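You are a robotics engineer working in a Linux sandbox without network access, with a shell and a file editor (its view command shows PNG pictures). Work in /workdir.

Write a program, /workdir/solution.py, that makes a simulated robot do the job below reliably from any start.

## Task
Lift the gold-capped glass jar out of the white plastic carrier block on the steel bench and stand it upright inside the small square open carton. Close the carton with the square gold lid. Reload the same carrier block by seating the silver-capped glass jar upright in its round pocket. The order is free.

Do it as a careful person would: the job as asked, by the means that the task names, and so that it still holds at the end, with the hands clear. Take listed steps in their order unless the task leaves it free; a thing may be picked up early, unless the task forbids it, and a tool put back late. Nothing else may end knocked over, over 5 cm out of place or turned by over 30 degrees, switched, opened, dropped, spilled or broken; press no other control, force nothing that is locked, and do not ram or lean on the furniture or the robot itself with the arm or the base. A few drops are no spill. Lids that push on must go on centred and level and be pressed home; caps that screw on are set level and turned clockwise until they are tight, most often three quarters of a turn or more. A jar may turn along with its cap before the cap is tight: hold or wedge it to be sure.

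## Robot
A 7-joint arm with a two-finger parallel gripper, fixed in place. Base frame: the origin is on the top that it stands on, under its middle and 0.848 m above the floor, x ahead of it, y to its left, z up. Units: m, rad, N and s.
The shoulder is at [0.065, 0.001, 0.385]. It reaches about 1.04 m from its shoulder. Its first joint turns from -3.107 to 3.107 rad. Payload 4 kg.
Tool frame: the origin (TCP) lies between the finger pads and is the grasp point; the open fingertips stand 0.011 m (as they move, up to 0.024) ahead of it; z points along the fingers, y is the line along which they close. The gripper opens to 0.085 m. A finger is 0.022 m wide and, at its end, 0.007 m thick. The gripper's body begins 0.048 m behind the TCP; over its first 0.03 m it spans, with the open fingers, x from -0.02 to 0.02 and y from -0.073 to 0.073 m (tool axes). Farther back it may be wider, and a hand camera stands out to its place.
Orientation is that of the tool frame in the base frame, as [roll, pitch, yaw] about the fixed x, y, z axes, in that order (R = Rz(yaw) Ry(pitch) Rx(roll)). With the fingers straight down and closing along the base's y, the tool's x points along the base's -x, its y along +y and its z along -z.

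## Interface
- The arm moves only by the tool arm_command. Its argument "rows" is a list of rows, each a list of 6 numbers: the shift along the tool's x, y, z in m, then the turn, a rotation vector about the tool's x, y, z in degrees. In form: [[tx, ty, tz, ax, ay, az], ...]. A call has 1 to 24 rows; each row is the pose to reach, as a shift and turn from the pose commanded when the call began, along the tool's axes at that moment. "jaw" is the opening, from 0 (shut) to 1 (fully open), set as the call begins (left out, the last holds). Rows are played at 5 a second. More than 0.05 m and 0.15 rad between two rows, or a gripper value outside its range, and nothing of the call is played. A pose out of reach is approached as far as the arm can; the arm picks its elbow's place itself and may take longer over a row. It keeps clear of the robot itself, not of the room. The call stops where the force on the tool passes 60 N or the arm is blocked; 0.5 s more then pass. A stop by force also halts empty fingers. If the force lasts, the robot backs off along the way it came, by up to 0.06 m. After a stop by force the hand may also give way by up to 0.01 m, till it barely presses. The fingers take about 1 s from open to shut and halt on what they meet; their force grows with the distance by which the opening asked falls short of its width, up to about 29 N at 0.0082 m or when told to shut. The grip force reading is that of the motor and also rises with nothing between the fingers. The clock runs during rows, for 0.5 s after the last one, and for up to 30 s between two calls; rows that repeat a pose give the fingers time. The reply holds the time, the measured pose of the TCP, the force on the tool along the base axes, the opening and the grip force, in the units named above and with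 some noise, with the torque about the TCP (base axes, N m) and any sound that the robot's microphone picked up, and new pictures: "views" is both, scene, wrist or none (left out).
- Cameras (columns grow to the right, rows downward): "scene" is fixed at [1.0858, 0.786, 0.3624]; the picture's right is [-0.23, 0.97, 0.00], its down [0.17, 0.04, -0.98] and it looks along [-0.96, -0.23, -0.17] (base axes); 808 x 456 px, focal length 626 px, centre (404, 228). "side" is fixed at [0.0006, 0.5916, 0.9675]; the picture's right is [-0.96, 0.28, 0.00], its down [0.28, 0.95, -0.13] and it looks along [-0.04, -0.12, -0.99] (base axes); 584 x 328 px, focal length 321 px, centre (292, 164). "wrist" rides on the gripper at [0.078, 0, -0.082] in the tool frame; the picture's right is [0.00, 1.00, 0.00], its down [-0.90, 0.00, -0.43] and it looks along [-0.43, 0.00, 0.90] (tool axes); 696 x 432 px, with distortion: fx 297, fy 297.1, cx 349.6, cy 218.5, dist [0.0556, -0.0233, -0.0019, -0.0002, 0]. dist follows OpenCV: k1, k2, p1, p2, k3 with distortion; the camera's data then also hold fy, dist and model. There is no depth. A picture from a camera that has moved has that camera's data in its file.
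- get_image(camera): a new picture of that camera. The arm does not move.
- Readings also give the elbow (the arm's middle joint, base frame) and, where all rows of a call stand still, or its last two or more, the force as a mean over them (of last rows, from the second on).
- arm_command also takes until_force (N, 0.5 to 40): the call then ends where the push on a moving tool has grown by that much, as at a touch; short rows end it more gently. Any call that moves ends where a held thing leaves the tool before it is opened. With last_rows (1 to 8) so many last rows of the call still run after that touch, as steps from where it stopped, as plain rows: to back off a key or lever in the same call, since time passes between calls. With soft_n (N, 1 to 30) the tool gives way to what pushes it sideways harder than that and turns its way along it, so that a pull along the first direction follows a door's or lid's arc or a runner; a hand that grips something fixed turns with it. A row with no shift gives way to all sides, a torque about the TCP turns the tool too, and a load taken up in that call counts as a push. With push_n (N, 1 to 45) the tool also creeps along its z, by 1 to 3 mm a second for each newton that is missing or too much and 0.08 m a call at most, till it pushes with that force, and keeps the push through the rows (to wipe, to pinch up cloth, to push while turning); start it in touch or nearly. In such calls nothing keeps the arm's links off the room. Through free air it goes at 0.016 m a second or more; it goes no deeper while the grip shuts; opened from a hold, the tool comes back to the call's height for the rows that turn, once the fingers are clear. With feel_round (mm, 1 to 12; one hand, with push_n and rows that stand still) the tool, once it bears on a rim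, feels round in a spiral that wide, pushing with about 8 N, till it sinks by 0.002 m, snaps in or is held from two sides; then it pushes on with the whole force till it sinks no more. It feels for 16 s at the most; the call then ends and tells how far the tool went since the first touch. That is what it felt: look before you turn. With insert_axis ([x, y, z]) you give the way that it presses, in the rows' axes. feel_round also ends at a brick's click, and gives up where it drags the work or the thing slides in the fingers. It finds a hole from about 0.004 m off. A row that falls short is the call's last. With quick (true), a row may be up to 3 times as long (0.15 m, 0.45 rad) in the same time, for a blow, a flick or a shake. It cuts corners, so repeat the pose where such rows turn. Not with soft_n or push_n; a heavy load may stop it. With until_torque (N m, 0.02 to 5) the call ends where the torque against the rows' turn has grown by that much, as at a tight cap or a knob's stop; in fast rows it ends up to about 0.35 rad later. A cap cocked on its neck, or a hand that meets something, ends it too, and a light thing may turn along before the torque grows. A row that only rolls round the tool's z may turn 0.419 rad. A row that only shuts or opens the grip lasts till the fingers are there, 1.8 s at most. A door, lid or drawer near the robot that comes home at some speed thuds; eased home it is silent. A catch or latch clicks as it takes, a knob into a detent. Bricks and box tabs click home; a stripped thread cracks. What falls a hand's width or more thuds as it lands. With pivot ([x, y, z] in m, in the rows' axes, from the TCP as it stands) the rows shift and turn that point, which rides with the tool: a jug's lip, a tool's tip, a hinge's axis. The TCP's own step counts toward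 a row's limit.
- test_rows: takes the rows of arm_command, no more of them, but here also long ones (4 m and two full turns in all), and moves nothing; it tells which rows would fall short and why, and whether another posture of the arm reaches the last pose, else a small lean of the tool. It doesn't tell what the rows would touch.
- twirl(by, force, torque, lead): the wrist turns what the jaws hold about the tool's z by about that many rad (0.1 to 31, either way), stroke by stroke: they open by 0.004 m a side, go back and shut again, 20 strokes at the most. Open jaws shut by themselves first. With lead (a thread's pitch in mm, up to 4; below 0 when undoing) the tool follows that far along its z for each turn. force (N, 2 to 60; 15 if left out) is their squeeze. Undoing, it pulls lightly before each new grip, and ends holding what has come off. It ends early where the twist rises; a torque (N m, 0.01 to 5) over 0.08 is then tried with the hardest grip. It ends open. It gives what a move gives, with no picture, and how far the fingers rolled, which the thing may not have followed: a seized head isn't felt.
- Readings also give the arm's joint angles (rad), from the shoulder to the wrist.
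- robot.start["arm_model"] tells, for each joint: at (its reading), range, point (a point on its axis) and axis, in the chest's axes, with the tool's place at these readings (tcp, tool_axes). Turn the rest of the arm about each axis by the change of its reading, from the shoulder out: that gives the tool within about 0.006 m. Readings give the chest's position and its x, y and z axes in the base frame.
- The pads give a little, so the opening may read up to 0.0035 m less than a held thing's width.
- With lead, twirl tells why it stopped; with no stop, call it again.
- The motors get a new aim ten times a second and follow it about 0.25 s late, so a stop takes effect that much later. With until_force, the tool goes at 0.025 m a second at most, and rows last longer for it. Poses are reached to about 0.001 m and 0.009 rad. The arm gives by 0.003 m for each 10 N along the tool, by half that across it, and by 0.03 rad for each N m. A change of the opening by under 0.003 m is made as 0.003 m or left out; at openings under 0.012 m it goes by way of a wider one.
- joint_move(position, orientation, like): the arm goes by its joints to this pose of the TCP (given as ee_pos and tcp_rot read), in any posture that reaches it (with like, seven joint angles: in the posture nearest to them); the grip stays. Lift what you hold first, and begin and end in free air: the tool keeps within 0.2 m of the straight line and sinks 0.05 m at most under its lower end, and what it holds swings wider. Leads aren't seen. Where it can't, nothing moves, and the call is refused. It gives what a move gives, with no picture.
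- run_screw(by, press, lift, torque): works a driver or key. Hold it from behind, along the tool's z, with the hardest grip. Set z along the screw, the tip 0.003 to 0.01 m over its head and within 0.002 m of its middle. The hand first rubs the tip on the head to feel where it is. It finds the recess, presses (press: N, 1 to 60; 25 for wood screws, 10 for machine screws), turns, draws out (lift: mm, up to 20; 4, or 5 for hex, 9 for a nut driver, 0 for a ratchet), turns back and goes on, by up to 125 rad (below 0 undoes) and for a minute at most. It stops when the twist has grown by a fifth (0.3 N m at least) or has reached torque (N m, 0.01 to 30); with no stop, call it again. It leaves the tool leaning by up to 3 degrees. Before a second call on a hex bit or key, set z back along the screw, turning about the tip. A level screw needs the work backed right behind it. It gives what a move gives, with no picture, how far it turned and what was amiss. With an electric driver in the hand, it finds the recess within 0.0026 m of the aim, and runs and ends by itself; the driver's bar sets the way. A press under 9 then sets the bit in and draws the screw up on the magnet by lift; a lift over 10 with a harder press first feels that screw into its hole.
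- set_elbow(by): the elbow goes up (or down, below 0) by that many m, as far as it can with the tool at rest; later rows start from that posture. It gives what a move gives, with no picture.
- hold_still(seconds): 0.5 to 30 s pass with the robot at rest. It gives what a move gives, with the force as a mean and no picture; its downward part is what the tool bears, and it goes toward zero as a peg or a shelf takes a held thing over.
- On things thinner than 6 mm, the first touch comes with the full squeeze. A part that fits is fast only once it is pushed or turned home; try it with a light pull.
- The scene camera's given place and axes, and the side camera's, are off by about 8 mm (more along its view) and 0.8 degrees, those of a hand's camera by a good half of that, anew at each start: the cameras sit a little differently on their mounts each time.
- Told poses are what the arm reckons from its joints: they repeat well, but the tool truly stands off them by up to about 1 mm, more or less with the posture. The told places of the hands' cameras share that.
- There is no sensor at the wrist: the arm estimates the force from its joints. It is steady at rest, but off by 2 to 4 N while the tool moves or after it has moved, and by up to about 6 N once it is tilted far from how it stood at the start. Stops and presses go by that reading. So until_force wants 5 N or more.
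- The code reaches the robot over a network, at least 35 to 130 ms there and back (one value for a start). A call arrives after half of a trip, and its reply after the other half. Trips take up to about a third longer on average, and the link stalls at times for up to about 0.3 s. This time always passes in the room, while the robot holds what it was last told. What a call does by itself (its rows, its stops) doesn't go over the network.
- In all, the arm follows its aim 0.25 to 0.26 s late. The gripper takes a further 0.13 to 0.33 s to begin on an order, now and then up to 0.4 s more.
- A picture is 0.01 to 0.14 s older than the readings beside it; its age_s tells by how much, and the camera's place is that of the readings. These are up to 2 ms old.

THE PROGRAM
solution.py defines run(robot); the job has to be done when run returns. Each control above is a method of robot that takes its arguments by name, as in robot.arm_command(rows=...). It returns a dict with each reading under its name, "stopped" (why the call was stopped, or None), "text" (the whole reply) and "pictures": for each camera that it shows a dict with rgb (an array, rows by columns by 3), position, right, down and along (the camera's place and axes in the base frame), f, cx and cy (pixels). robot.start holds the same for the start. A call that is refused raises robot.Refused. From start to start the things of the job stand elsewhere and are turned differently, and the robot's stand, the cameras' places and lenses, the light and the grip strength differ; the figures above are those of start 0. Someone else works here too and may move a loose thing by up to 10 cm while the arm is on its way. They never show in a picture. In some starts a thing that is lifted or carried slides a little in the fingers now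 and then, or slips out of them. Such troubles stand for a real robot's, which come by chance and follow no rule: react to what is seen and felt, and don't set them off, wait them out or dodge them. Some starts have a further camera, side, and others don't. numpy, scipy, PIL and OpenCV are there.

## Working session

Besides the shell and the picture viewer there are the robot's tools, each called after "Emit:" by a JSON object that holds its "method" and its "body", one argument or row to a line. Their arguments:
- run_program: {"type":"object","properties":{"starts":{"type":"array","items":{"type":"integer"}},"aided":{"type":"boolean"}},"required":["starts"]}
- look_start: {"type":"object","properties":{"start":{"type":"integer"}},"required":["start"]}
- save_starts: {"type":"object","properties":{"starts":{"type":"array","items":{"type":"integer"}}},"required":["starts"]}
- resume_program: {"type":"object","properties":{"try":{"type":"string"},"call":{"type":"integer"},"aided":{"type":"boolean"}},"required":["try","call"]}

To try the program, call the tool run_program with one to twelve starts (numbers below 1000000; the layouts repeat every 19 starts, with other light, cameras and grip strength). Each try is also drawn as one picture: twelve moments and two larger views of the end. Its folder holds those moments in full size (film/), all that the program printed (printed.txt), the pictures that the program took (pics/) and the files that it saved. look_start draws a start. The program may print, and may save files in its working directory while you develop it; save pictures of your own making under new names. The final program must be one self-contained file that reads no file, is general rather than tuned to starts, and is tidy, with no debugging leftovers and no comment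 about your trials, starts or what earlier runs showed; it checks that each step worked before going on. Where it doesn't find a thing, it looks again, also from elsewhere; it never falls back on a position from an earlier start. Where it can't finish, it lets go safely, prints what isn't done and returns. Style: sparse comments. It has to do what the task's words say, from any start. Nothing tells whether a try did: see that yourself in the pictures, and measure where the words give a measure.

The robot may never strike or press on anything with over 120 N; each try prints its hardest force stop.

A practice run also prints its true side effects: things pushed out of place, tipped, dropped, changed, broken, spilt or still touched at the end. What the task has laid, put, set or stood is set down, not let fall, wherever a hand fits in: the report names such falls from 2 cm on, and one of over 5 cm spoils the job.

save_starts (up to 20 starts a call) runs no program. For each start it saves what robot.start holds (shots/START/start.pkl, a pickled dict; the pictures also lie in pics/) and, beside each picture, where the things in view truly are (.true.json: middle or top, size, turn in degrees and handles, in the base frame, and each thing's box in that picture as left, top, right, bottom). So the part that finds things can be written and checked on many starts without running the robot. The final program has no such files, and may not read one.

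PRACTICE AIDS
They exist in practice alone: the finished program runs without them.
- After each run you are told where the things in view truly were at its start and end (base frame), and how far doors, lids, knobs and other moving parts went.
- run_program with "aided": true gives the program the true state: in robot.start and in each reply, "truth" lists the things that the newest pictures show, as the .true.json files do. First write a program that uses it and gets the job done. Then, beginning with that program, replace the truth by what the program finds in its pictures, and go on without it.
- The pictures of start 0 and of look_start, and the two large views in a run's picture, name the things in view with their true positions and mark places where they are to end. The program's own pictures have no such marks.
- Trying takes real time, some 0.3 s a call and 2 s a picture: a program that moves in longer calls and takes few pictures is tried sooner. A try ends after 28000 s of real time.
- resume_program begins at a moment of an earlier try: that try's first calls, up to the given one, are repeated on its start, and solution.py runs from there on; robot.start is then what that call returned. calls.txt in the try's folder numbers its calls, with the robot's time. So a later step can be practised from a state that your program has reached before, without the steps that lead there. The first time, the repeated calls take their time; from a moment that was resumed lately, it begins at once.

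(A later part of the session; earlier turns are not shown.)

View /workdir/tmp/all_scene.png

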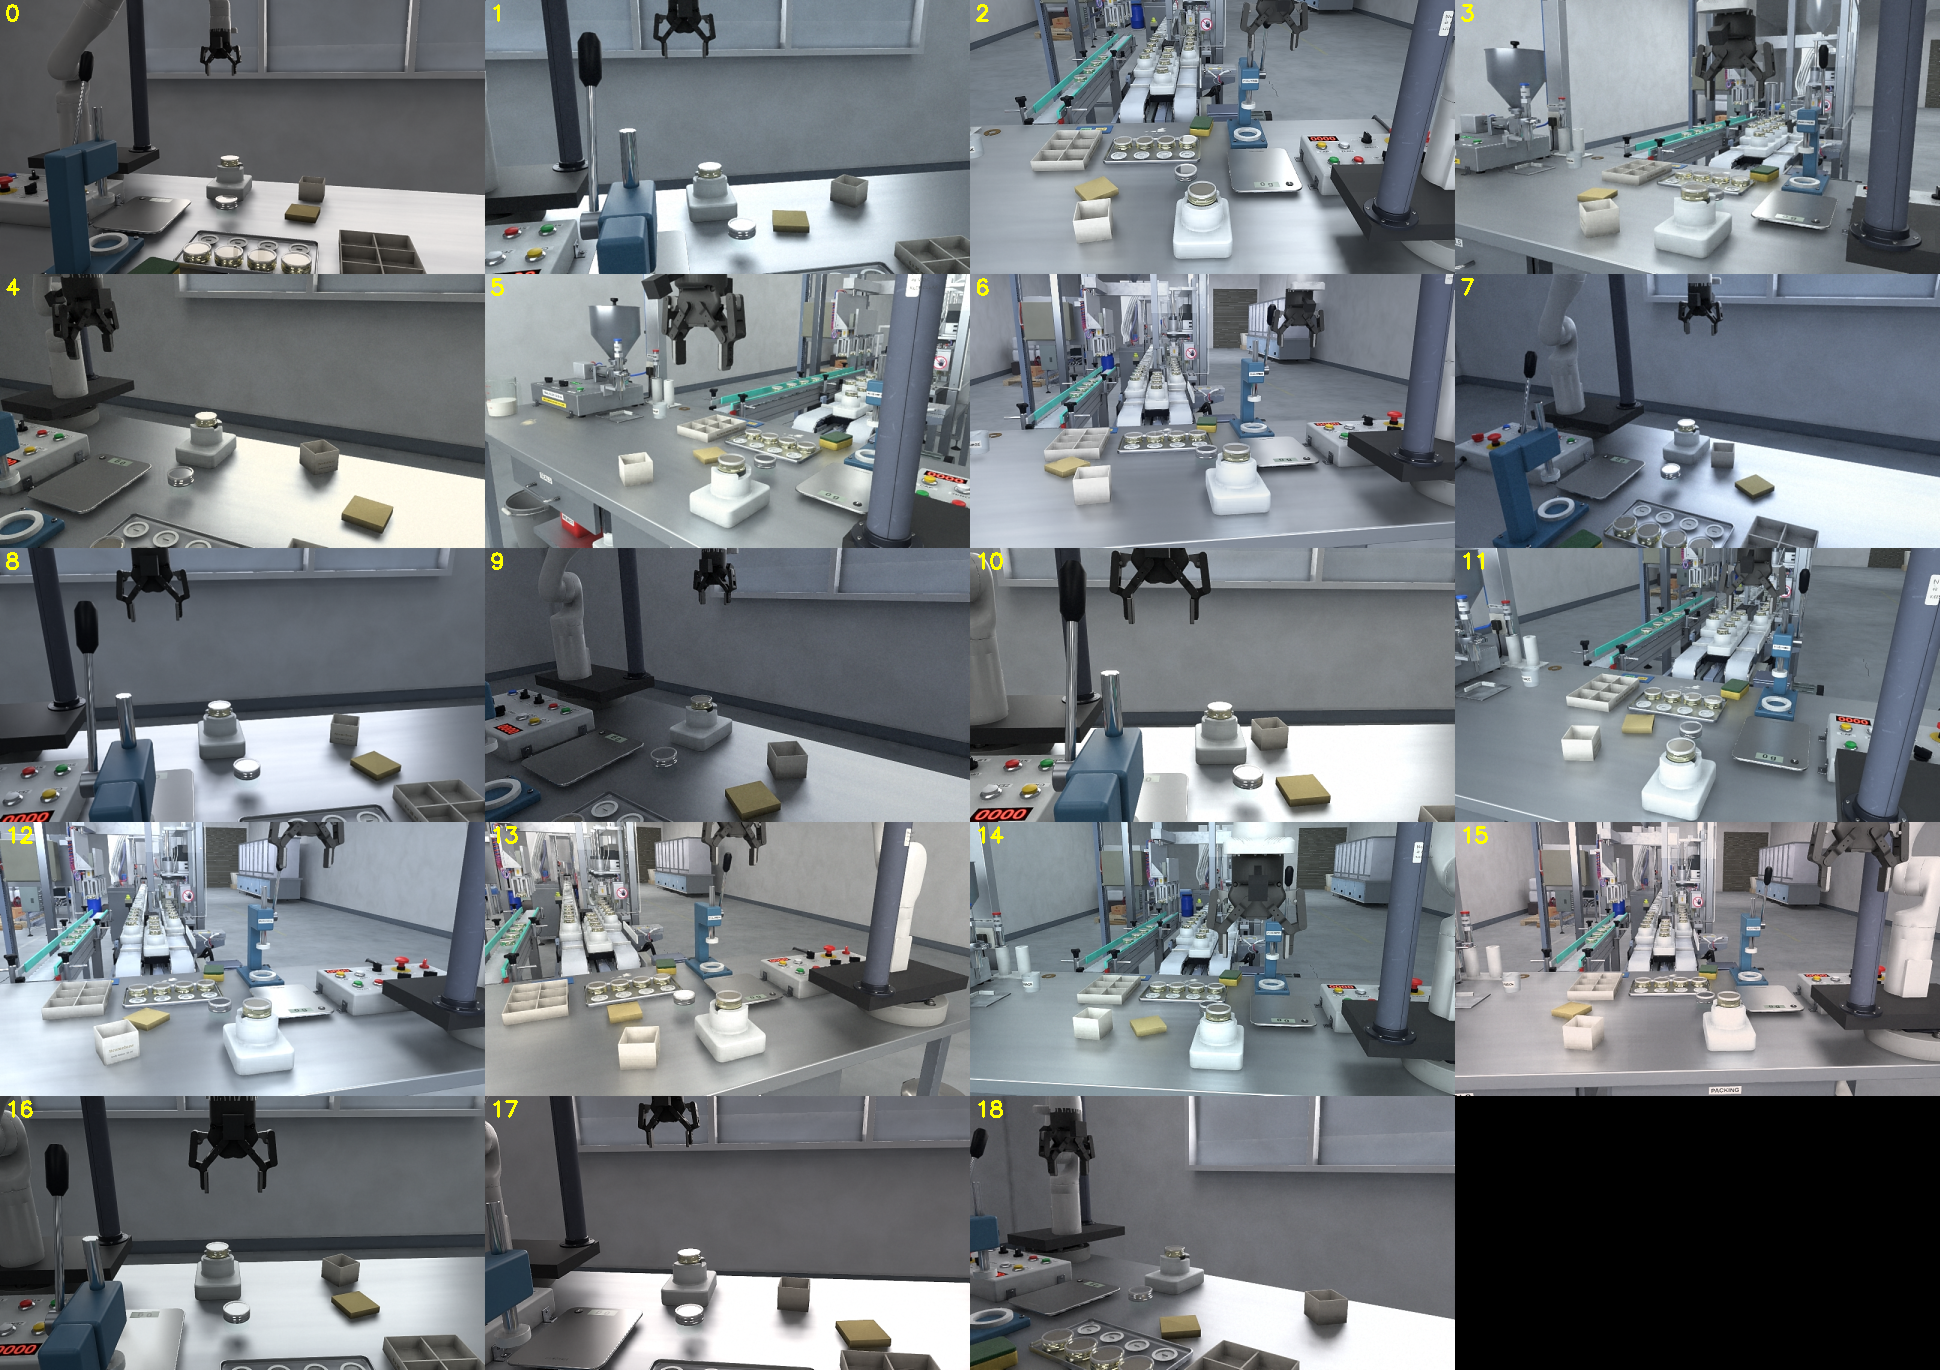

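View /workdir/tmp/all_wrist.png

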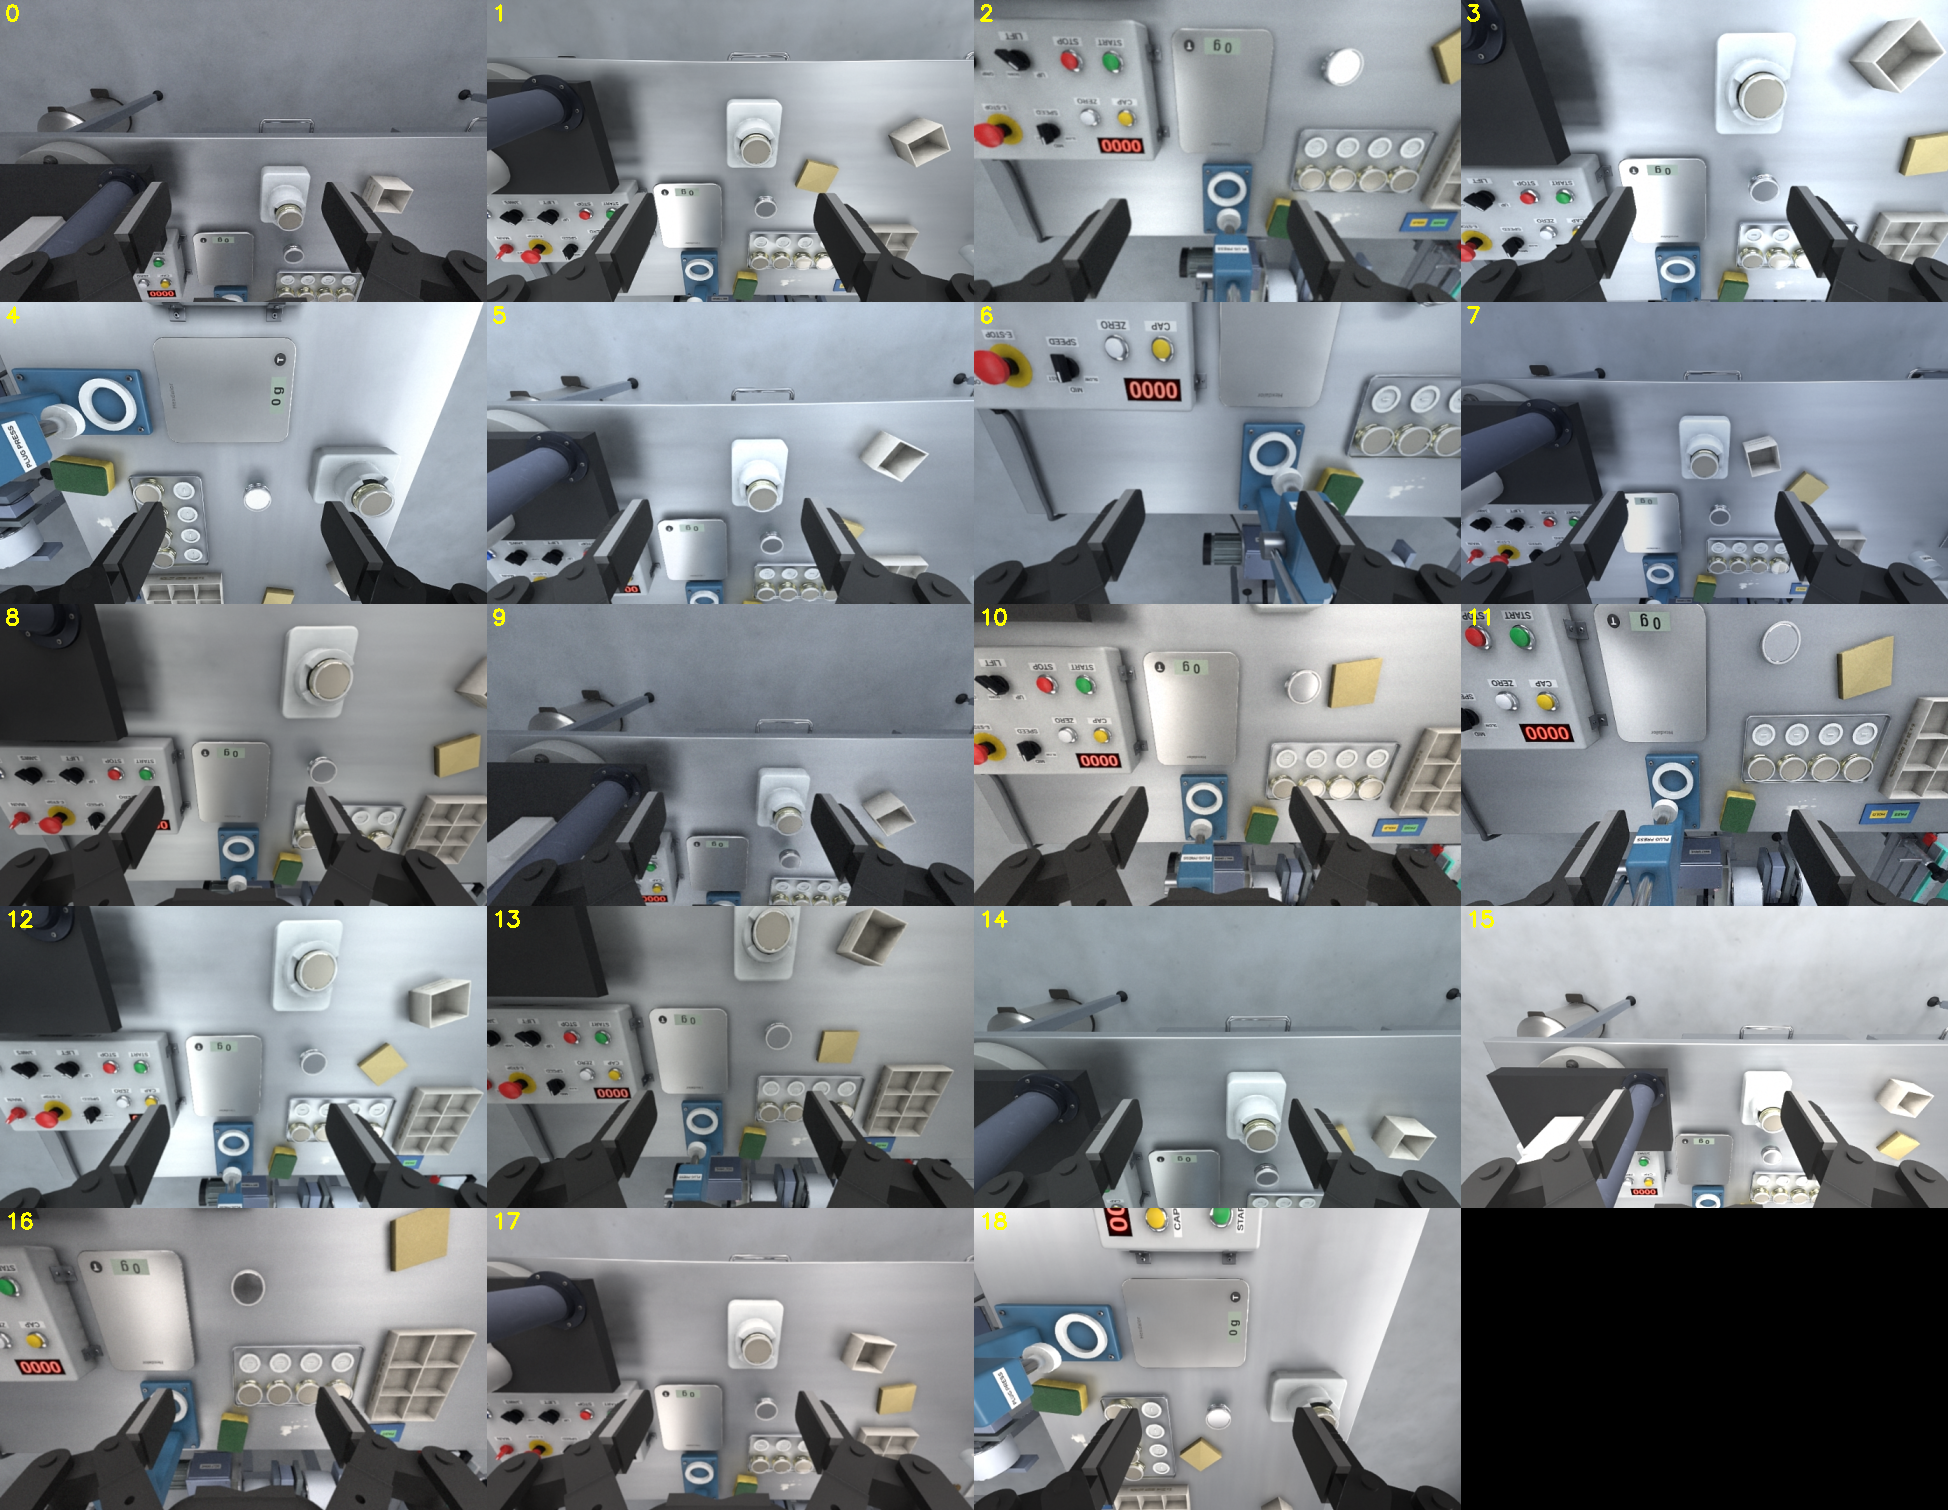

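View /workdir/tmp/all_side.png

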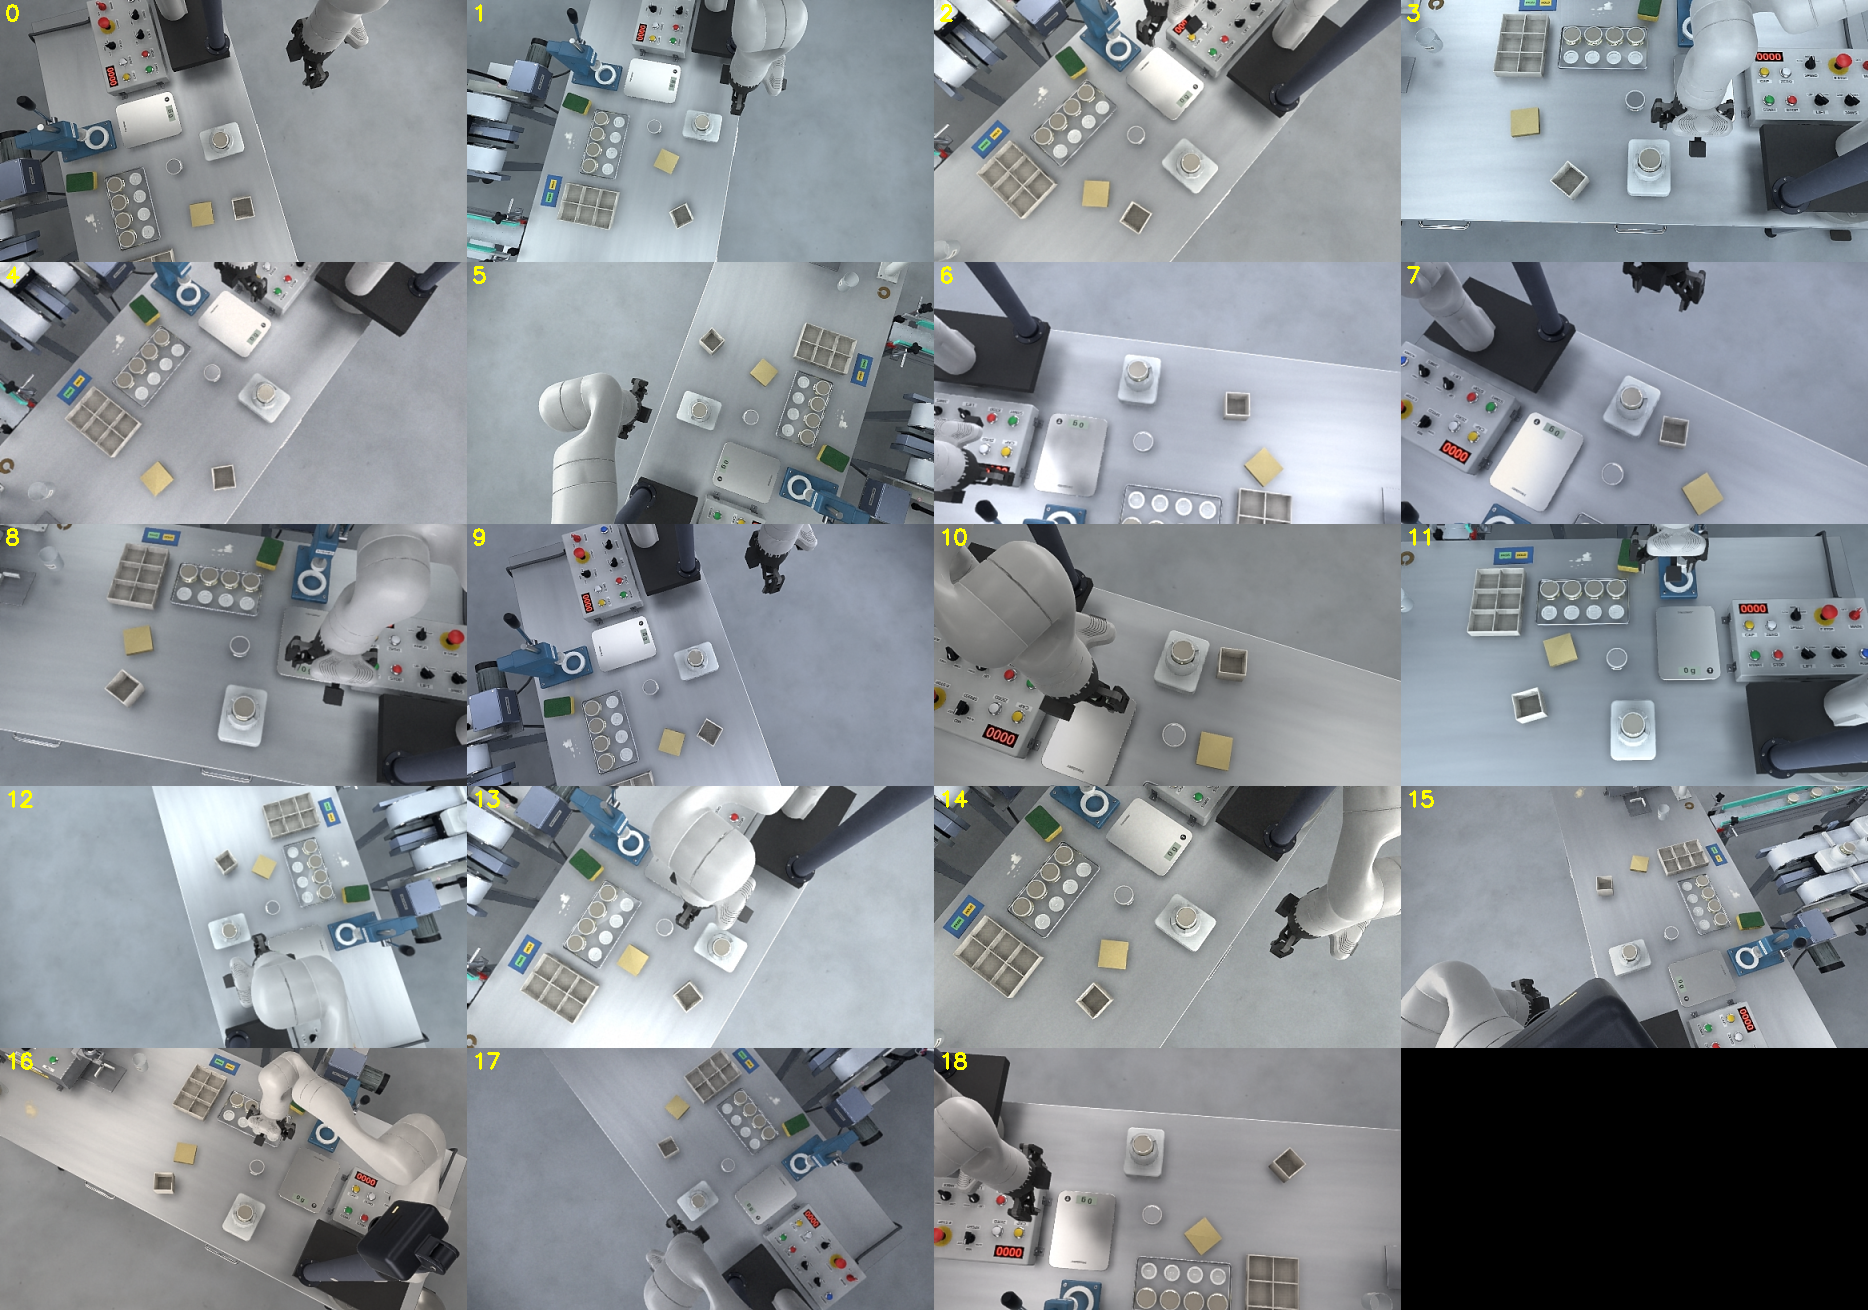

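```bash
cd /workdir
python3 -c "
import pickle, numpy as np, cv2
def crop(i,cam,x0,y0,x1,y1,sz=(640,480)):
    s=pickle.load(open(f'shots/{i}/start.pkl','rb'))
    im=s['pictures'][cam]['rgb'][y0:y1,x0:x1,::-1].copy()
    return cv2.resize(im,sz,interpolation=cv2.INTER_CUBIC)
a=[crop(5,'scene',310,280,510,430),crop(3,'wrist',320,30,560,210),crop(12,'scene',60,270,260,420)]
b=[crop(8,'scene',300,240,500,390),crop(11,'scene',280,280,500,445),crop(4,'wrist',330,180,590,375)]
cv2.imwrite('tmp/z.png',np.vstack([np.hstack(a),np.hstack(b)]))
"
```

```text
(no output)
```

View /workdir/tmp/z.png

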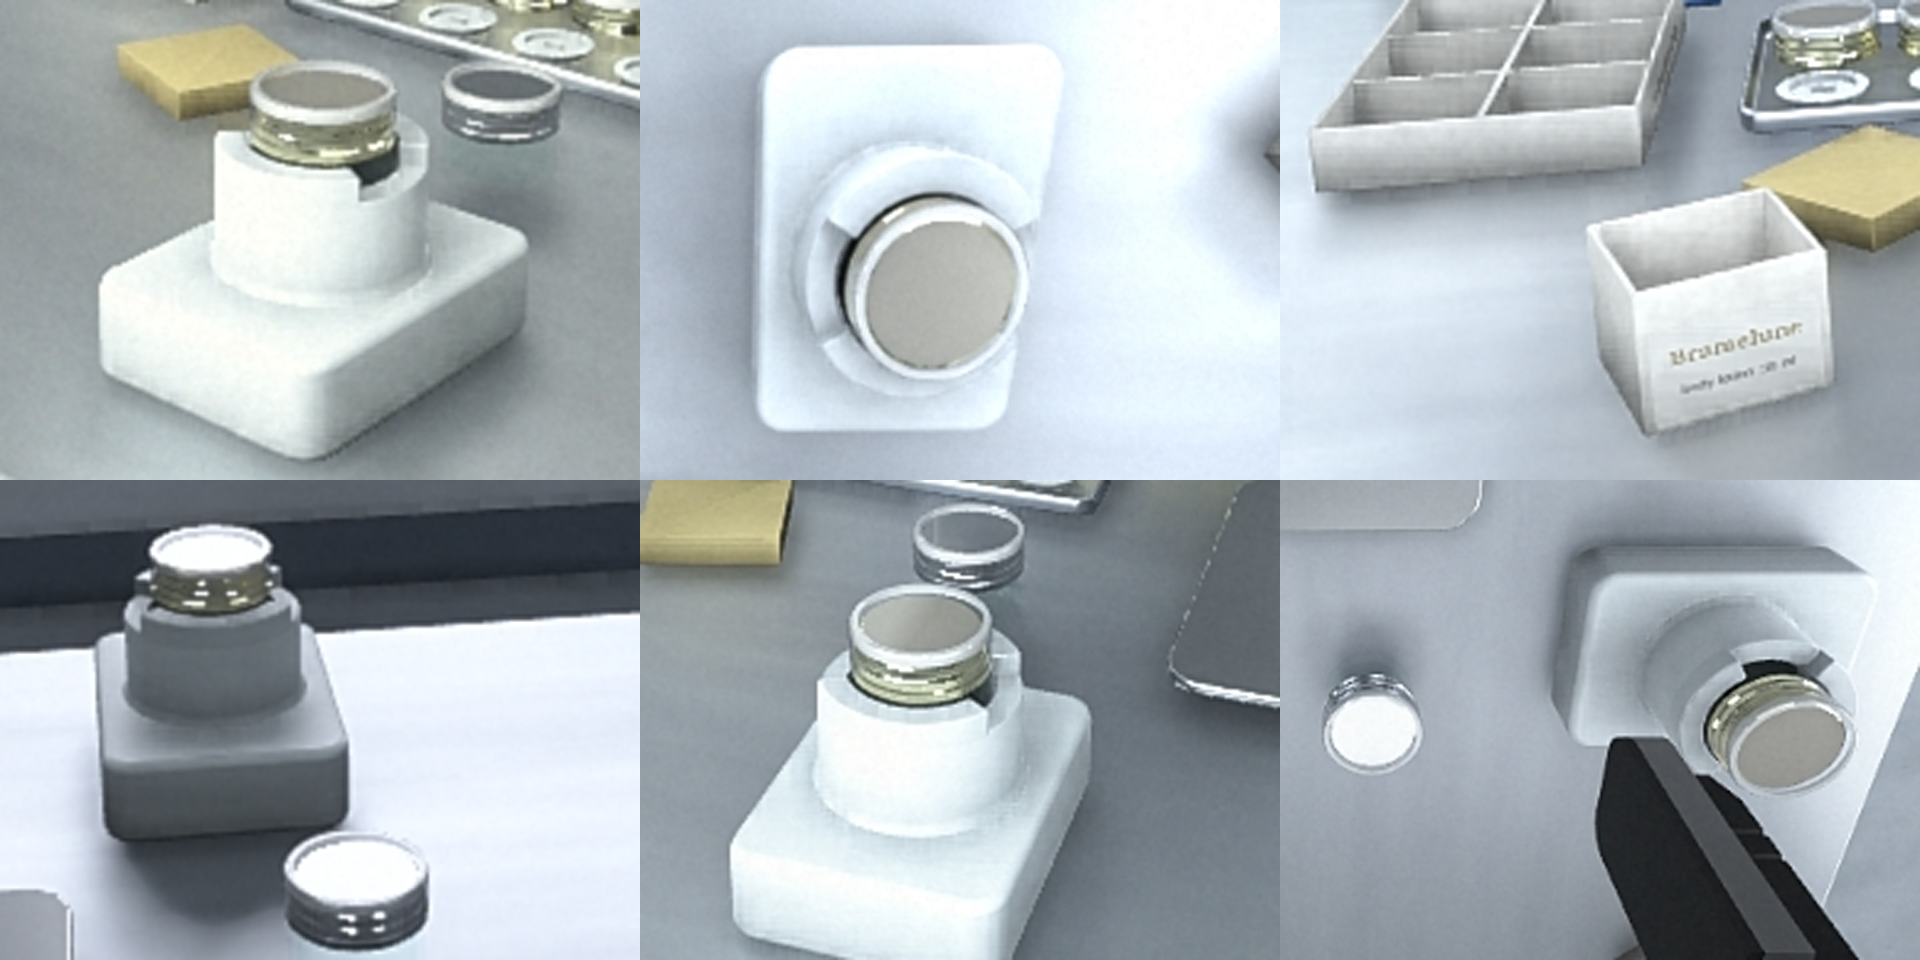

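```bash
cd /workdir; cat > tmp/k.py <<'E'
import pickle, json, numpy as np
from scipy.spatial.transform import Rotation as Ro
np.set_printoptions(precision=4, suppress=True, linewidth=200)
for i in range(19):
    s=pickle.load(open(f'shots/{i}/start.pkl','rb'))
    R=Ro.from_euler('xyz',s['tcp_rot']).as_matrix(); p=np.array(s['ee_pos'])
    w=s['pictures']['wrist']
    m=s['arm_model']; P=np.array(m['point'])
    t={th['name']:th for c in s['pictures'] for th in json.load(open(f'shots/{i}/pics/000_{c}.true.json'))['things']}
    o=[]
    for n in ('carton lid','jar carton'):
        c=np.array(t[n]['centre'][:2])-[.06,0]
        az=np.degrees(np.arctan2(c[1],c[0]))
        o+= [round(np.hypot(*c),3), round((t[n]['yaw']-az+45)%90-45)]
    print(i,R.T@(w['position']-p),R.T@w['along'],R.T@w['right'],w['f'],w['cx'],w['cy'],w['dist'][:2],'|',*o)
print(np.linalg.norm(P[3]-P[1]),np.linalg.norm(P[5]-P[3]),np.linalg.norm(P[5]-m['tcp']))
E
python3 tmp/k.py; python3 -c "import torch" ; python3 -c "import sklearn"; python3 -c "import numba"; which gcc g++ cc; pip list 2>/dev/null | head -40
```

```text
0 [ 0.0776 -0.0007 -0.0831] [-0.4296  0.0012  0.903 ] [-0.0005  1.     -0.0015] 297.0 349.6 218.5 [ 0.0556 -0.0233] | 0.736 1 0.745 -8
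1 [ 0.0771  0.0008 -0.0833] [-0.4313  0.0012  0.9022] [ 0.0003  1.     -0.0013] 297.0 349.6 218.5 [ 0.0556 -0.0233] | 0.669 -8 0.854 36
2 [ 0.0776 -0.0001 -0.0834] [-0.4305 -0.0012  0.9025] [0.0003 1.     0.0016] 297.0 349.6 218.5 [ 0.0556 -0.0233] | 0.765 -42 0.722 9
3 [ 0.0774  0.0005 -0.0836] [-0.4293  0.0017  0.9032] [-0.0022  1.     -0.003 ] 297.0 349.6 218.5 [ 0.0556 -0.0233] | 0.853 15 0.708 -43
4 [ 0.0767  0.001  -0.0832] [-0.4296 -0.0018  0.903 ] [0.0001 1.     0.002 ] 297.0 349.6 218.5 [ 0.0556 -0.0233] | 0.92 -1 0.773 44
5 [ 0.0762  0.0004 -0.0833] [-0.4288  0.0004  0.9035] [0.0015 1.     0.0003] 297.0 349.6 218.5 [ 0.0556 -0.0233] | 0.736 -10 0.766 -31
6 [ 0.0764  0.0006 -0.0835] [-0.4322  0.0005  0.9017] [-0.0007  1.     -0.0009] 297.0 349.6 218.5 [ 0.0556 -0.0233] | 0.897 -32 0.79 5
7 [ 0.0774 -0.0007 -0.0835] [-0.4296  0.0011  0.903 ] [-0.0002  1.     -0.0013] 297.0 349.6 218.5 [ 0.0556 -0.0233] | 0.72 -26 0.582 14
8 [ 0.0775  0.0008 -0.0836] [-0.4301 -0.0015  0.9028] [-0.0015  1.      0.001 ] 297.0 349.6 218.5 [ 0.0556 -0.0233] | 0.893 30 0.872 -28
9 [ 0.0768  0.0005 -0.0835] [-0.4296 -0.0002  0.903 ] [-0.0004  1.     -0.    ] 297.0 349.6 218.5 [ 0.0556 -0.0233] | 0.76 -25 0.755 41
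10 [ 0.0779  0.0001 -0.0835] [-0.4301  0.0006  0.9028] [-0.0001  1.     -0.0007] 297.0 349.6 218.5 [ 0.0556 -0.0233] | 0.66 20 0.627 5
11 [ 0.0777  0.0006 -0.0837] [-0.4298  0.0006  0.903 ] [-0.0007  1.     -0.0009] 297.0 349.6 218.5 [ 0.0556 -0.0233] | 0.723 33 0.766 18
12 [ 0.0774 -0.0005 -0.0835] [-0.43   -0.0007  0.9029] [-0.0023  1.     -0.0002] 297.0 349.6 218.5 [ 0.0556 -0.0233] | 0.781 -31 0.818 22
13 [ 0.0758 -0.0001 -0.0832] [-0.4307  0.0003  0.9025] [0.0015 1.     0.0003] 297.0 349.6 218.5 [ 0.0556 -0.0233] | 0.712 14 0.688 -22
14 [ 0.0778  0.0003 -0.0835] [-0.4304  0.0011  0.9027] [ 0.001   1.     -0.0007] 297.0 349.6 218.5 [ 0.0556 -0.0233] | 0.696 37 0.821 -4
15 [ 0.0777  0.0005 -0.0835] [-0.4309  0.0022  0.9024] [ 0.0003  1.     -0.0022] 297.0 349.6 218.5 [ 0.0556 -0.0233] | 0.876 -19 0.789 -16
16 [ 0.0761 -0.0002 -0.0837] [-0.4301  0.0002  0.9028] [0.0005 1.     0.    ] 297.0 349.6 218.5 [ 0.0556 -0.0233] | 0.768 23 0.772 23
17 [ 0.0774 -0.0006 -0.0835] [-0.431  -0.0001  0.9024] [-0.0002  1.     -0.    ] 297.0 349.6 218.5 [ 0.0556 -0.0233] | 0.883 19 0.75 -7
18 [ 0.0769  0.0006 -0.0833] [-0.4318  0.0006  0.902 ] [-0.0007  1.     -0.0011] 297.0 349.6 218.5 [ 0.0556 -0.0233] | 0.725 -27 0.913 -44
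0.4207500683303569 0.31442304304869256 0.30950085621852486Traceback (most recent call last):
  File "<string>", line 1, in <module>
    import torch
ModuleNotFoundError: No module named 'torch'
Traceback (most recent call last):
  File "<string>", line 1, in <module>
    import sklearn
ModuleNotFoundError: No module named 'sklearn'
Traceback (most recent call last):
  File "<string>", line 1, in <module>
    import numba
ModuleNotFoundError: No module named 'numba'
which: no gcc in (/usr/local/sbin:/usr/local/bin:/usr/sbin:/usr/bin:/sbin:/bin)
which: no g++ in (/usr/local/sbin:/usr/local/bin:/usr/sbin:/usr/bin:/sbin:/bin)
which: no cc in (/usr/local/sbin:/usr/local/bin:/usr/sbin:/usr/bin:/sbin:/bin)
```

```bash
cd /workdir
cat > lib0.py <<'E'
import numpy as np, pickle
from scipy.spatial.transform import Rotation as Ro
np.set_printoptions(precision=4, suppress=True, linewidth=200)
def frame(az,tilt):
    u=np.array([np.cos(az),np.sin(az),0]); up=np.array([0,0,1.])
    z=np.sin(tilt)*u-np.cos(tilt)*up; x=np.cos(tilt)*u+np.sin(tilt)*up
    return np.c_[x,np.cross(z,x),z]
def wrap(a): return (a+np.pi)%(2*np.pi)-np.pi
def radial(p): return np.arctan2(p[1],p[0]-.06)
class Arm:
    def __init__(s,robot):
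        s.r=robot; s.last=robot.start; s.log=[]
    @property
    def p(s): return np.array(s.last['ee_pos'])
    @property
    def R(s): return Ro.from_euler('xyz',s.last['tcp_rot']).as_matrix()
    def angles(s):
        R=s.R; az=np.arctan2(R[1,1],R[0,1])+np.pi/2
        u=np.array([np.cos(az),np.sin(az),0])
        return az,np.arctan2(R[:,2]@u,-R[2,2])
    def move(s,p,az=None,tilt=None,step=.04,**kw):
        p=np.array(p,float); p0,R0=s.p,s.R; a0,t0=s.angles()
        a0=radial(p0)+wrap(a0-radial(p0))
        if az is None: az=a0
        if tilt is None: tilt=t0
        az=radial(p)+wrap(az-radial(p))
        n=int(max(1,np.ceil(np.linalg.norm(p-p0)/step),np.ceil(np.hypot(az-a0,tilt-t0)/.13)))
        if n>24:
            s.move((p+p0)/2,(az+a0)/2,(tilt+t0)/2,step); return s.move(p,az,tilt,step,**kw)
        rows=[]
        for k in range(1,n+1):
            f=k/n
            rows.append([*(R0.T@(p-p0)*f),*Ro.from_matrix(R0.T@frame(a0+f*(az-a0),t0+f*(tilt-t0))).as_rotvec(degrees=True)])
        s.cmd(rows=[[float(v) for v in r] for r in rows],**kw)
        print('move',p,round(np.degrees(az)),round(np.degrees(tilt)),'err',s.p-p,Ro.from_matrix(s.R@frame(az,tilt).T).as_rotvec(),'F',s.last['force'],'w',s.last['width'],s.last['gripper_force'],s.last['stopped'],'q',s.last['joint angles'],'t',s.last['time_s'])
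        return s.last
    def cmd(s,**kw):
        s.last=s.r.arm_command(**kw); return s.last
    def jaw(s,w,**kw):
        s.cmd(rows=[[0]*6],jaw=float(w/.085),**kw); print('jaw',w,s.last['width'],s.last['gripper_force'],s.last['force']); return s.last
    def snap(s,tag,cam='wrist'):
        r=s.r.get_image(camera=cam); s.last=r
        s.log.append((tag,r)); return r
    def save(s):
        pickle.dump([('start',s.r.start)]+s.log,open('log.pkl','wb'))
def truth(r):
    return {t['name']:t for t in r.get('truth',[])}
E
cat > solution.py <<'E'
import sys; sys.path.insert(0,'/workdir')
from lib0 import *
def run(robot):
    a=Arm(robot); T=truth(robot.start); print(T.keys())
    lid=np.array(T['carton lid']['centre']); box=np.array(T['jar carton']['centre']); sil=np.array(T['silver-capped cream jar']['centre']); puck=np.array(T['puck']['top'])
    d=np.radians
    try:
        a.move([*a.p[:2],.45])
        mid=(lid+box+sil+puck)/4; az=radial(mid); u=np.array([np.cos(az),np.sin(az),0])
        a.move(np.array([.06,0,.35])+u*.55,az,d(25)); r=a.snap('survey'); print(r['text']); print(r.keys())
        for n,c,h in (('puck',puck,.111),('sil',sil,.05),('box',box,.054),('lid',lid,.016)):
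            az=radial(c); u=np.array([np.cos(az),np.sin(az),0])
            a.move(np.array([*c[:2],h+.10])-u*.04,az,d(25)); a.snap(n)
    finally:
        a.save()
E
```

```text
(no output)
```

Emit:
{"method": "run_program", "body": {
  "starts": [0],
  "aided": true
}}

```text
start 0: the program crashed; ended at 5 s after 3 calls; force stops 0; side effects: none; picture: runs/002_start0/film.png
truly, at the start (base frame, m): gift box top [0.016, 0.744, 0.003], turned -5.0 degrees; carton lid middle [0.164, 0.729, 0.008], turned -97.0 degrees; jar carton middle [0.016, 0.744, 0.027], turned -5.0 degrees; silver-capped cream jar middle [0.21, 0.54, 0.021], turned -90.0 degrees; puck top [0.025, 0.5, 0.062], turned -90.0 degrees; jar cap middle [0.025, 0.5, 0.1], turned -90.0 degrees; jar puck middle [0.025, 0.5, 0.044], turned -90.0 degrees
truly, at the end (base frame, m): gold-capped cream jar middle [0.025, 0.5, 0.083], turned -90.0 degrees; gift box top [0.016, 0.744, 0.003], turned -5.0 degrees; carton lid middle [0.164, 0.729, 0.008], turned -97.0 degrees; jar carton middle [0.016, 0.744, 0.027], turned -5.0 degrees; silver-capped cream jar middle [0.21, 0.54, 0.021], turned -90.0 degrees; puck top [0.025, 0.5, 0.062], turned -90.0 degrees; jar cap middle [0.025, 0.5, 0.1], turned -90.0 degrees; jar cap middle [0.21, 0.54, 0.038], turned -90.0 degrees; jar puck middle [0.025, 0.5, 0.044], turned -90.0 degrees; press lever middle [0.455, 0.322, 0.302], turned to -0.0 degrees (shut 0.0, open 90.0); check scale tare button middle [0.179, 0.29, 0.019], slid to -0.0 (shut 0.0, open 0.002); check scale middle [0.265, 0.345, 0.009], turned -90.0 degrees; inner plug middle [0.364, 0.543, 0.007], turned -90.0 degrees; inner plug middle [0.364, 0.607, 0.007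], turned -90.0 degrees; press ram middle [0.46, 0.36, 0.185], slid to -0.0 (shut 0.0, open 0.056)
truly, parts that move: press lever turns from 0 (shut) to 90 (open) degrees: -0 at the start, -0 to -0 on the way, -0 at the end; check scale tare button slides from 0 (shut) to 2 (open) mm: -0 at the start, -0 to -0 on the way, -0 at the end; press ram slides from 0 (shut) to 56 (open) mm: -0 at the start, -0 to -0 on the way, -0 at the end
dict_keys(['gift box', 'carton lid', 'jar carton', 'silver-capped cream jar', 'puck', 'jar cap', 'jar puck'])
move [-0.2209  0.4031  0.45  ] 180 0 err [0.0001 0.0002 0.0011] [ 0.0016  0.002  -0.    ] F [1.2, 1.3, -0.9] w 0.0851 0.1 None q [1.689, 0.59, -0.967, 1.134, 0.476, 1.632, 0.607] t 1.2
move [0.0982 0.5487 0.35  ] 86 25 err [ 0.0004 -0.0002 -0.0007] [-0.0054 -0.0011 -0.0039] F [1.1, -0.5, -1.5] w 0.0851 0.1 None q [1.11, 0.407, -0.543, 1.703, 0.382, 0.681, -0.323] t 4.8
taken
dict_keys(['stopped', 'text', 'taken', 'truth', 'pictures'])
Traceback (most recent call last):
  File "solution.py", line 13, in run
    a.move(np.array([*c[:2],h+.10])-u*.04,az,d(25)); a.snap(n)
    ~~~~~~^^^^^^^^^^^^^^^^^^^^^^^^^^^^^^^^^^^^^^^^^
  File "/workdir/lib0.py", line 22, in move
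    p=np.array(p,float); p0,R0=s.p,s.R; a0,t0=s.angles()
                               ^^^
  File "/workdir/lib0.py", line 14, in p
    def p(s): return np.array(s.last['ee_pos'])
                              ~~~~~~^^^^^^^^^^
KeyError: 'ee_pos'
```

```bash
cd /workdir; python3 - <<'E'
s=open('lib0.py').read()
s=s.replace("r=s.r.get_image(camera=cam); s.last=r\n        s.log.append((tag,r)); return r","r=s.r.get_image(camera=cam); r={**s.last,**r}\n        s.log.append((tag,r)); return r")
open('lib0.py','w').write(s)
E
ls -R runs | head -40; cat runs/002_start0/calls.txt
```

```text
runs:
002_start0

runs/002_start0:
calls.txt
film
film.png
log.pkl
pics
printed.txt
solution.py

runs/002_start0/film:
00_0s.png
01_0s.png
02_0s.png
03_0s.png
04_0s.png
05_0s.png
06_5s.png
07_5s.png
08_5s.png
09_5s.png
10_5s.png
11_5s.png

runs/002_start0/pics:
000_scene.json
000_scene.png
000_side.json
000_side.png
000_wrist.json
000_wrist.png
003_wrist.json
003_wrist.png
1 1.2 s arm_command
2 4.8 s arm_command
3 4.9 s get_image
```

Emit:
{"method": "run_program", "body": {
  "starts": [0],
  "aided": true
}}

```text
start 0: the program ran to its end; ended at 13 s after 11 calls; force stops 0; side effects: none; picture: runs/003_start0/film.png
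truly, at the start (base frame, m): gift box top [0.016, 0.744, 0.003], turned -5.0 degrees; carton lid middle [0.164, 0.729, 0.008], turned -97.0 degrees; jar carton middle [0.016, 0.744, 0.027], turned -5.0 degrees; silver-capped cream jar middle [0.21, 0.54, 0.021], turned -90.0 degrees; puck top [0.025, 0.5, 0.062], turned -90.0 degrees; jar cap middle [0.025, 0.5, 0.1], turned -90.0 degrees; jar puck middle [0.025, 0.5, 0.044], turned -90.0 degrees
truly, at the end (base frame, m): gift box top [0.016, 0.744, 0.003], turned -5.0 degrees; carton lid middle [0.164, 0.729, 0.008], turned -97.0 degrees; jar carton middle [0.016, 0.744, 0.027], turned -5.0 degrees; silver-capped cream jar middle [0.21, 0.54, 0.021], turned -90.0 degrees; puck top [0.025, 0.5, 0.062], turned -90.0 degrees; jar cap middle [0.21, 0.54, 0.038], turned -90.0 degrees; inner plug middle [0.364, 0.672, 0.007], turned -90.0 degrees; jar cap middle [0.025, 0.5, 0.1], turned -90.0 degrees; inner plug middle [0.364, 0.736, 0.007], turned -90.0 degrees; inner plug middle [0.364, 0.607, 0.007], turned -90.0 degrees; jar puck middle [0.025, 0.5, 0.044], turned -90.0 degrees; closure tray middle [0.4, 0.64, 0.006], turned -90.0 degrees; inner plug middle [0.364, 0.543, 0.007], turned -90.0 degrees; jar cap middle [0.435, 0.672, 0.015], turned -90.0 degrees; jar cap middle [0.435, 0.736, 0.015], turned -90.0 degrees; packing drawer middle [0.052, 0.52, -0.11], slid to 0.0 (shut 0.0, open 0.34)
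truly, parts that move: press lever turns from 0 (shut) to 90 (open) degrees: -0 at the start, -0 to -0 on the way, -0 at the end; check scale tare button slides from 0 (shut) to 2 (open) mm: -0 at the start, -0 to -0 on the way, -0 at the end; press ram slides from 0 (shut) to 56 (open) mm: -0 at the start, -0 to -0 on the way, -0 at the end; packing drawer slides from 0 (shut) to 340 (open) mm: 0 at the start, 0 to 0 on the way, 0 at the end; outfeed start button slides from 0 (shut) to 3 (open) mm: -0 at the start, -0 to -0 on the way, -0 at the end; capper button slides from 0 (shut) to 3 (open) mm: -0 at the start, -0 to -0 on the way, -0 at the end; outfeed stop button slides from 0 (shut) to 3 (open) mm: -0 at the start, -0 to -0 on the way, -0 at the end
dict_keys(['gift box', 'carton lid', 'jar carton', 'silver-capped cream jar', 'puck', 'jar cap', 'jar puck'])
move [-0.2209  0.4031  0.45  ] 180 0 err [0.0001 0.0002 0.0011] [ 0.0016  0.002  -0.    ] F [1.2, 1.3, -0.9] w 0.0851 0.1 None q [1.689, 0.59, -0.967, 1.134, 0.476, 1.632, 0.607] t 1.2
move [0.0982 0.5487 0.35  ] 86 25 err [-0.0003 -0.0004 -0.001 ] [-0.0024 -0.0004 -0.0005] F [0.9, -0.4, -1.6] w 0.0851 0.1 None q [1.108, 0.405, -0.545, 1.707, 0.38, 0.675, -0.319] t 4.8
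taken
dict_keys(['stopped', 'text', 'time_s', 'ee_pos', 'tcp_rot', 'force', 'moment', 'width', 'gripper_force', 'joint angles', 'elbow', "joints allow a turn about the tool's z of", 'chest position', 'chest axes', 'truth', 'pictures', 'taken'])
move [0.0278 0.4601 0.211 ] 94 25 err [ 0.0008 -0.0001 -0.0001] [ 0.0016  0.0016 -0.001 ] F [0.7, 0.8, -1.3] w 0.0851 0.0 None q [1.531, 0.442, -0.134, 2.196, 0.686, 0.089, -0.672] t 6.5
move [0.1993 0.5015 0.15  ] 74 25 err [ 0.0005 -0.0005  0.0001] [-0.0036 -0.0005  0.0045] F [0.0, 0.3, -0.4] w 0.0851 0.0 None q [1.292, 0.661, -0.003, 2.046, 0.658, 0.0, -0.648] t 8.5
move [0.0184 0.7041 0.154 ] 93 25 err [0.0004 0.0006 0.0008] [ 0.0037 -0.0012 -0.0075] F [0.9, -1.0, -0.5] w 0.0851 0.0 None q [1.433, 0.963, -0.377, 1.344, 0.649, 0.497, -0.482] t 11.4
move [0.1584 0.6894 0.116 ] 82 25 err [-0.0001  0.0016  0.0008] [0.0017 0.0001 0.0111] F [0.5, 0.2, -1.0] w 0.0851 0.0 None q [1.262, 1.002, -0.305, 1.389, 0.634, 0.393, -0.476] t 13.0
```

```bash
cd /workdir; cat > show.py <<'E'
import sys, pickle, numpy as np, cv2
def sheet(ims,out,cols=3,sc=1):
    ims=[cv2.resize(i,None,fx=sc,fy=sc,interpolation=cv2.INTER_AREA if sc<1 else cv2.INTER_CUBIC) for i in ims]
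    h=max(i.shape[0] for i in ims); w=max(i.shape[1] for i in ims)
    ims=[np.pad(i,((0,h-i.shape[0]),(0,w-i.shape[1]),(0,0))) for i in ims]
    while len(ims)%cols: ims.append(ims[0]*0)
    cv2.imwrite(out,np.vstack([np.hstack(ims[r:r+cols]) for r in range(0,len(ims),cols)]))
if __name__=='__main__':
    L=pickle.load(open(sys.argv[1]+'/log.pkl','rb')); ims=[]
    for tag,r in L[1:]:
        for c,p in r['pictures'].items():
            im=p['rgb'][:,:,::-1].copy(); cv2.putText(im,tag,(5,20),0,.7,(0,255,255),2); ims.append(im)
    sheet(ims,'tmp/s.png',int(sys.argv[2]) if len(sys.argv)>2 else 3,float(sys.argv[3]) if len(sys.argv)>3 else 1)
E
python3 show.py runs/003_start0 3 0.95; python3 - <<'E'
import pickle,numpy as np
from scipy.spatial.transform import Rotation as Ro
np.set_printoptions(precision=4, suppress=True, linewidth=200)
for tag,s in pickle.load(open('/workdir/runs/003_start0/log.pkl','rb')):
    R=Ro.from_euler('xyz',s['tcp_rot']).as_matrix(); p=np.array(s['ee_pos']); w=s['pictures']['wrist']
    print(tag,R.T@(w['position']-p),R.T@w['along'],R.T@w['right'],w['age_s'],s.get("joints allow a turn about the tool's z of"))
E
```

```text
start [ 0.0776 -0.0007 -0.0831] [-0.4296  0.0012  0.903 ] [-0.0005  1.     -0.0015] 0.031 None
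survey [ 0.0781  0.001  -0.0832] [-0.4286 -0.0001  0.9034] [-0.0003  1.     -0.0001] 0.042 [2.793, -4.014]
puck [ 0.0775  0.0003 -0.0834] [-0.4299 -0.      0.9029] [0.0005 1.     0.0003] 0.044 [0.524, -4.363]
sil [ 0.0785  0.0004 -0.0834] [-0.4282  0.      0.9036] [0.0005 1.     0.0003] 0.039 [6.109, -6.109]
box [ 0.0783  0.0005 -0.0833] [-0.4287 -0.0012  0.9035] [-0.0001  1.      0.0013] 0.044 [3.665, -3.84]
lid [ 0.0781  0.0017 -0.0829] [-0.4309  0.0009  0.9024] [-0.0036  1.     -0.0027] 0.024 [3.84, -3.84]
```

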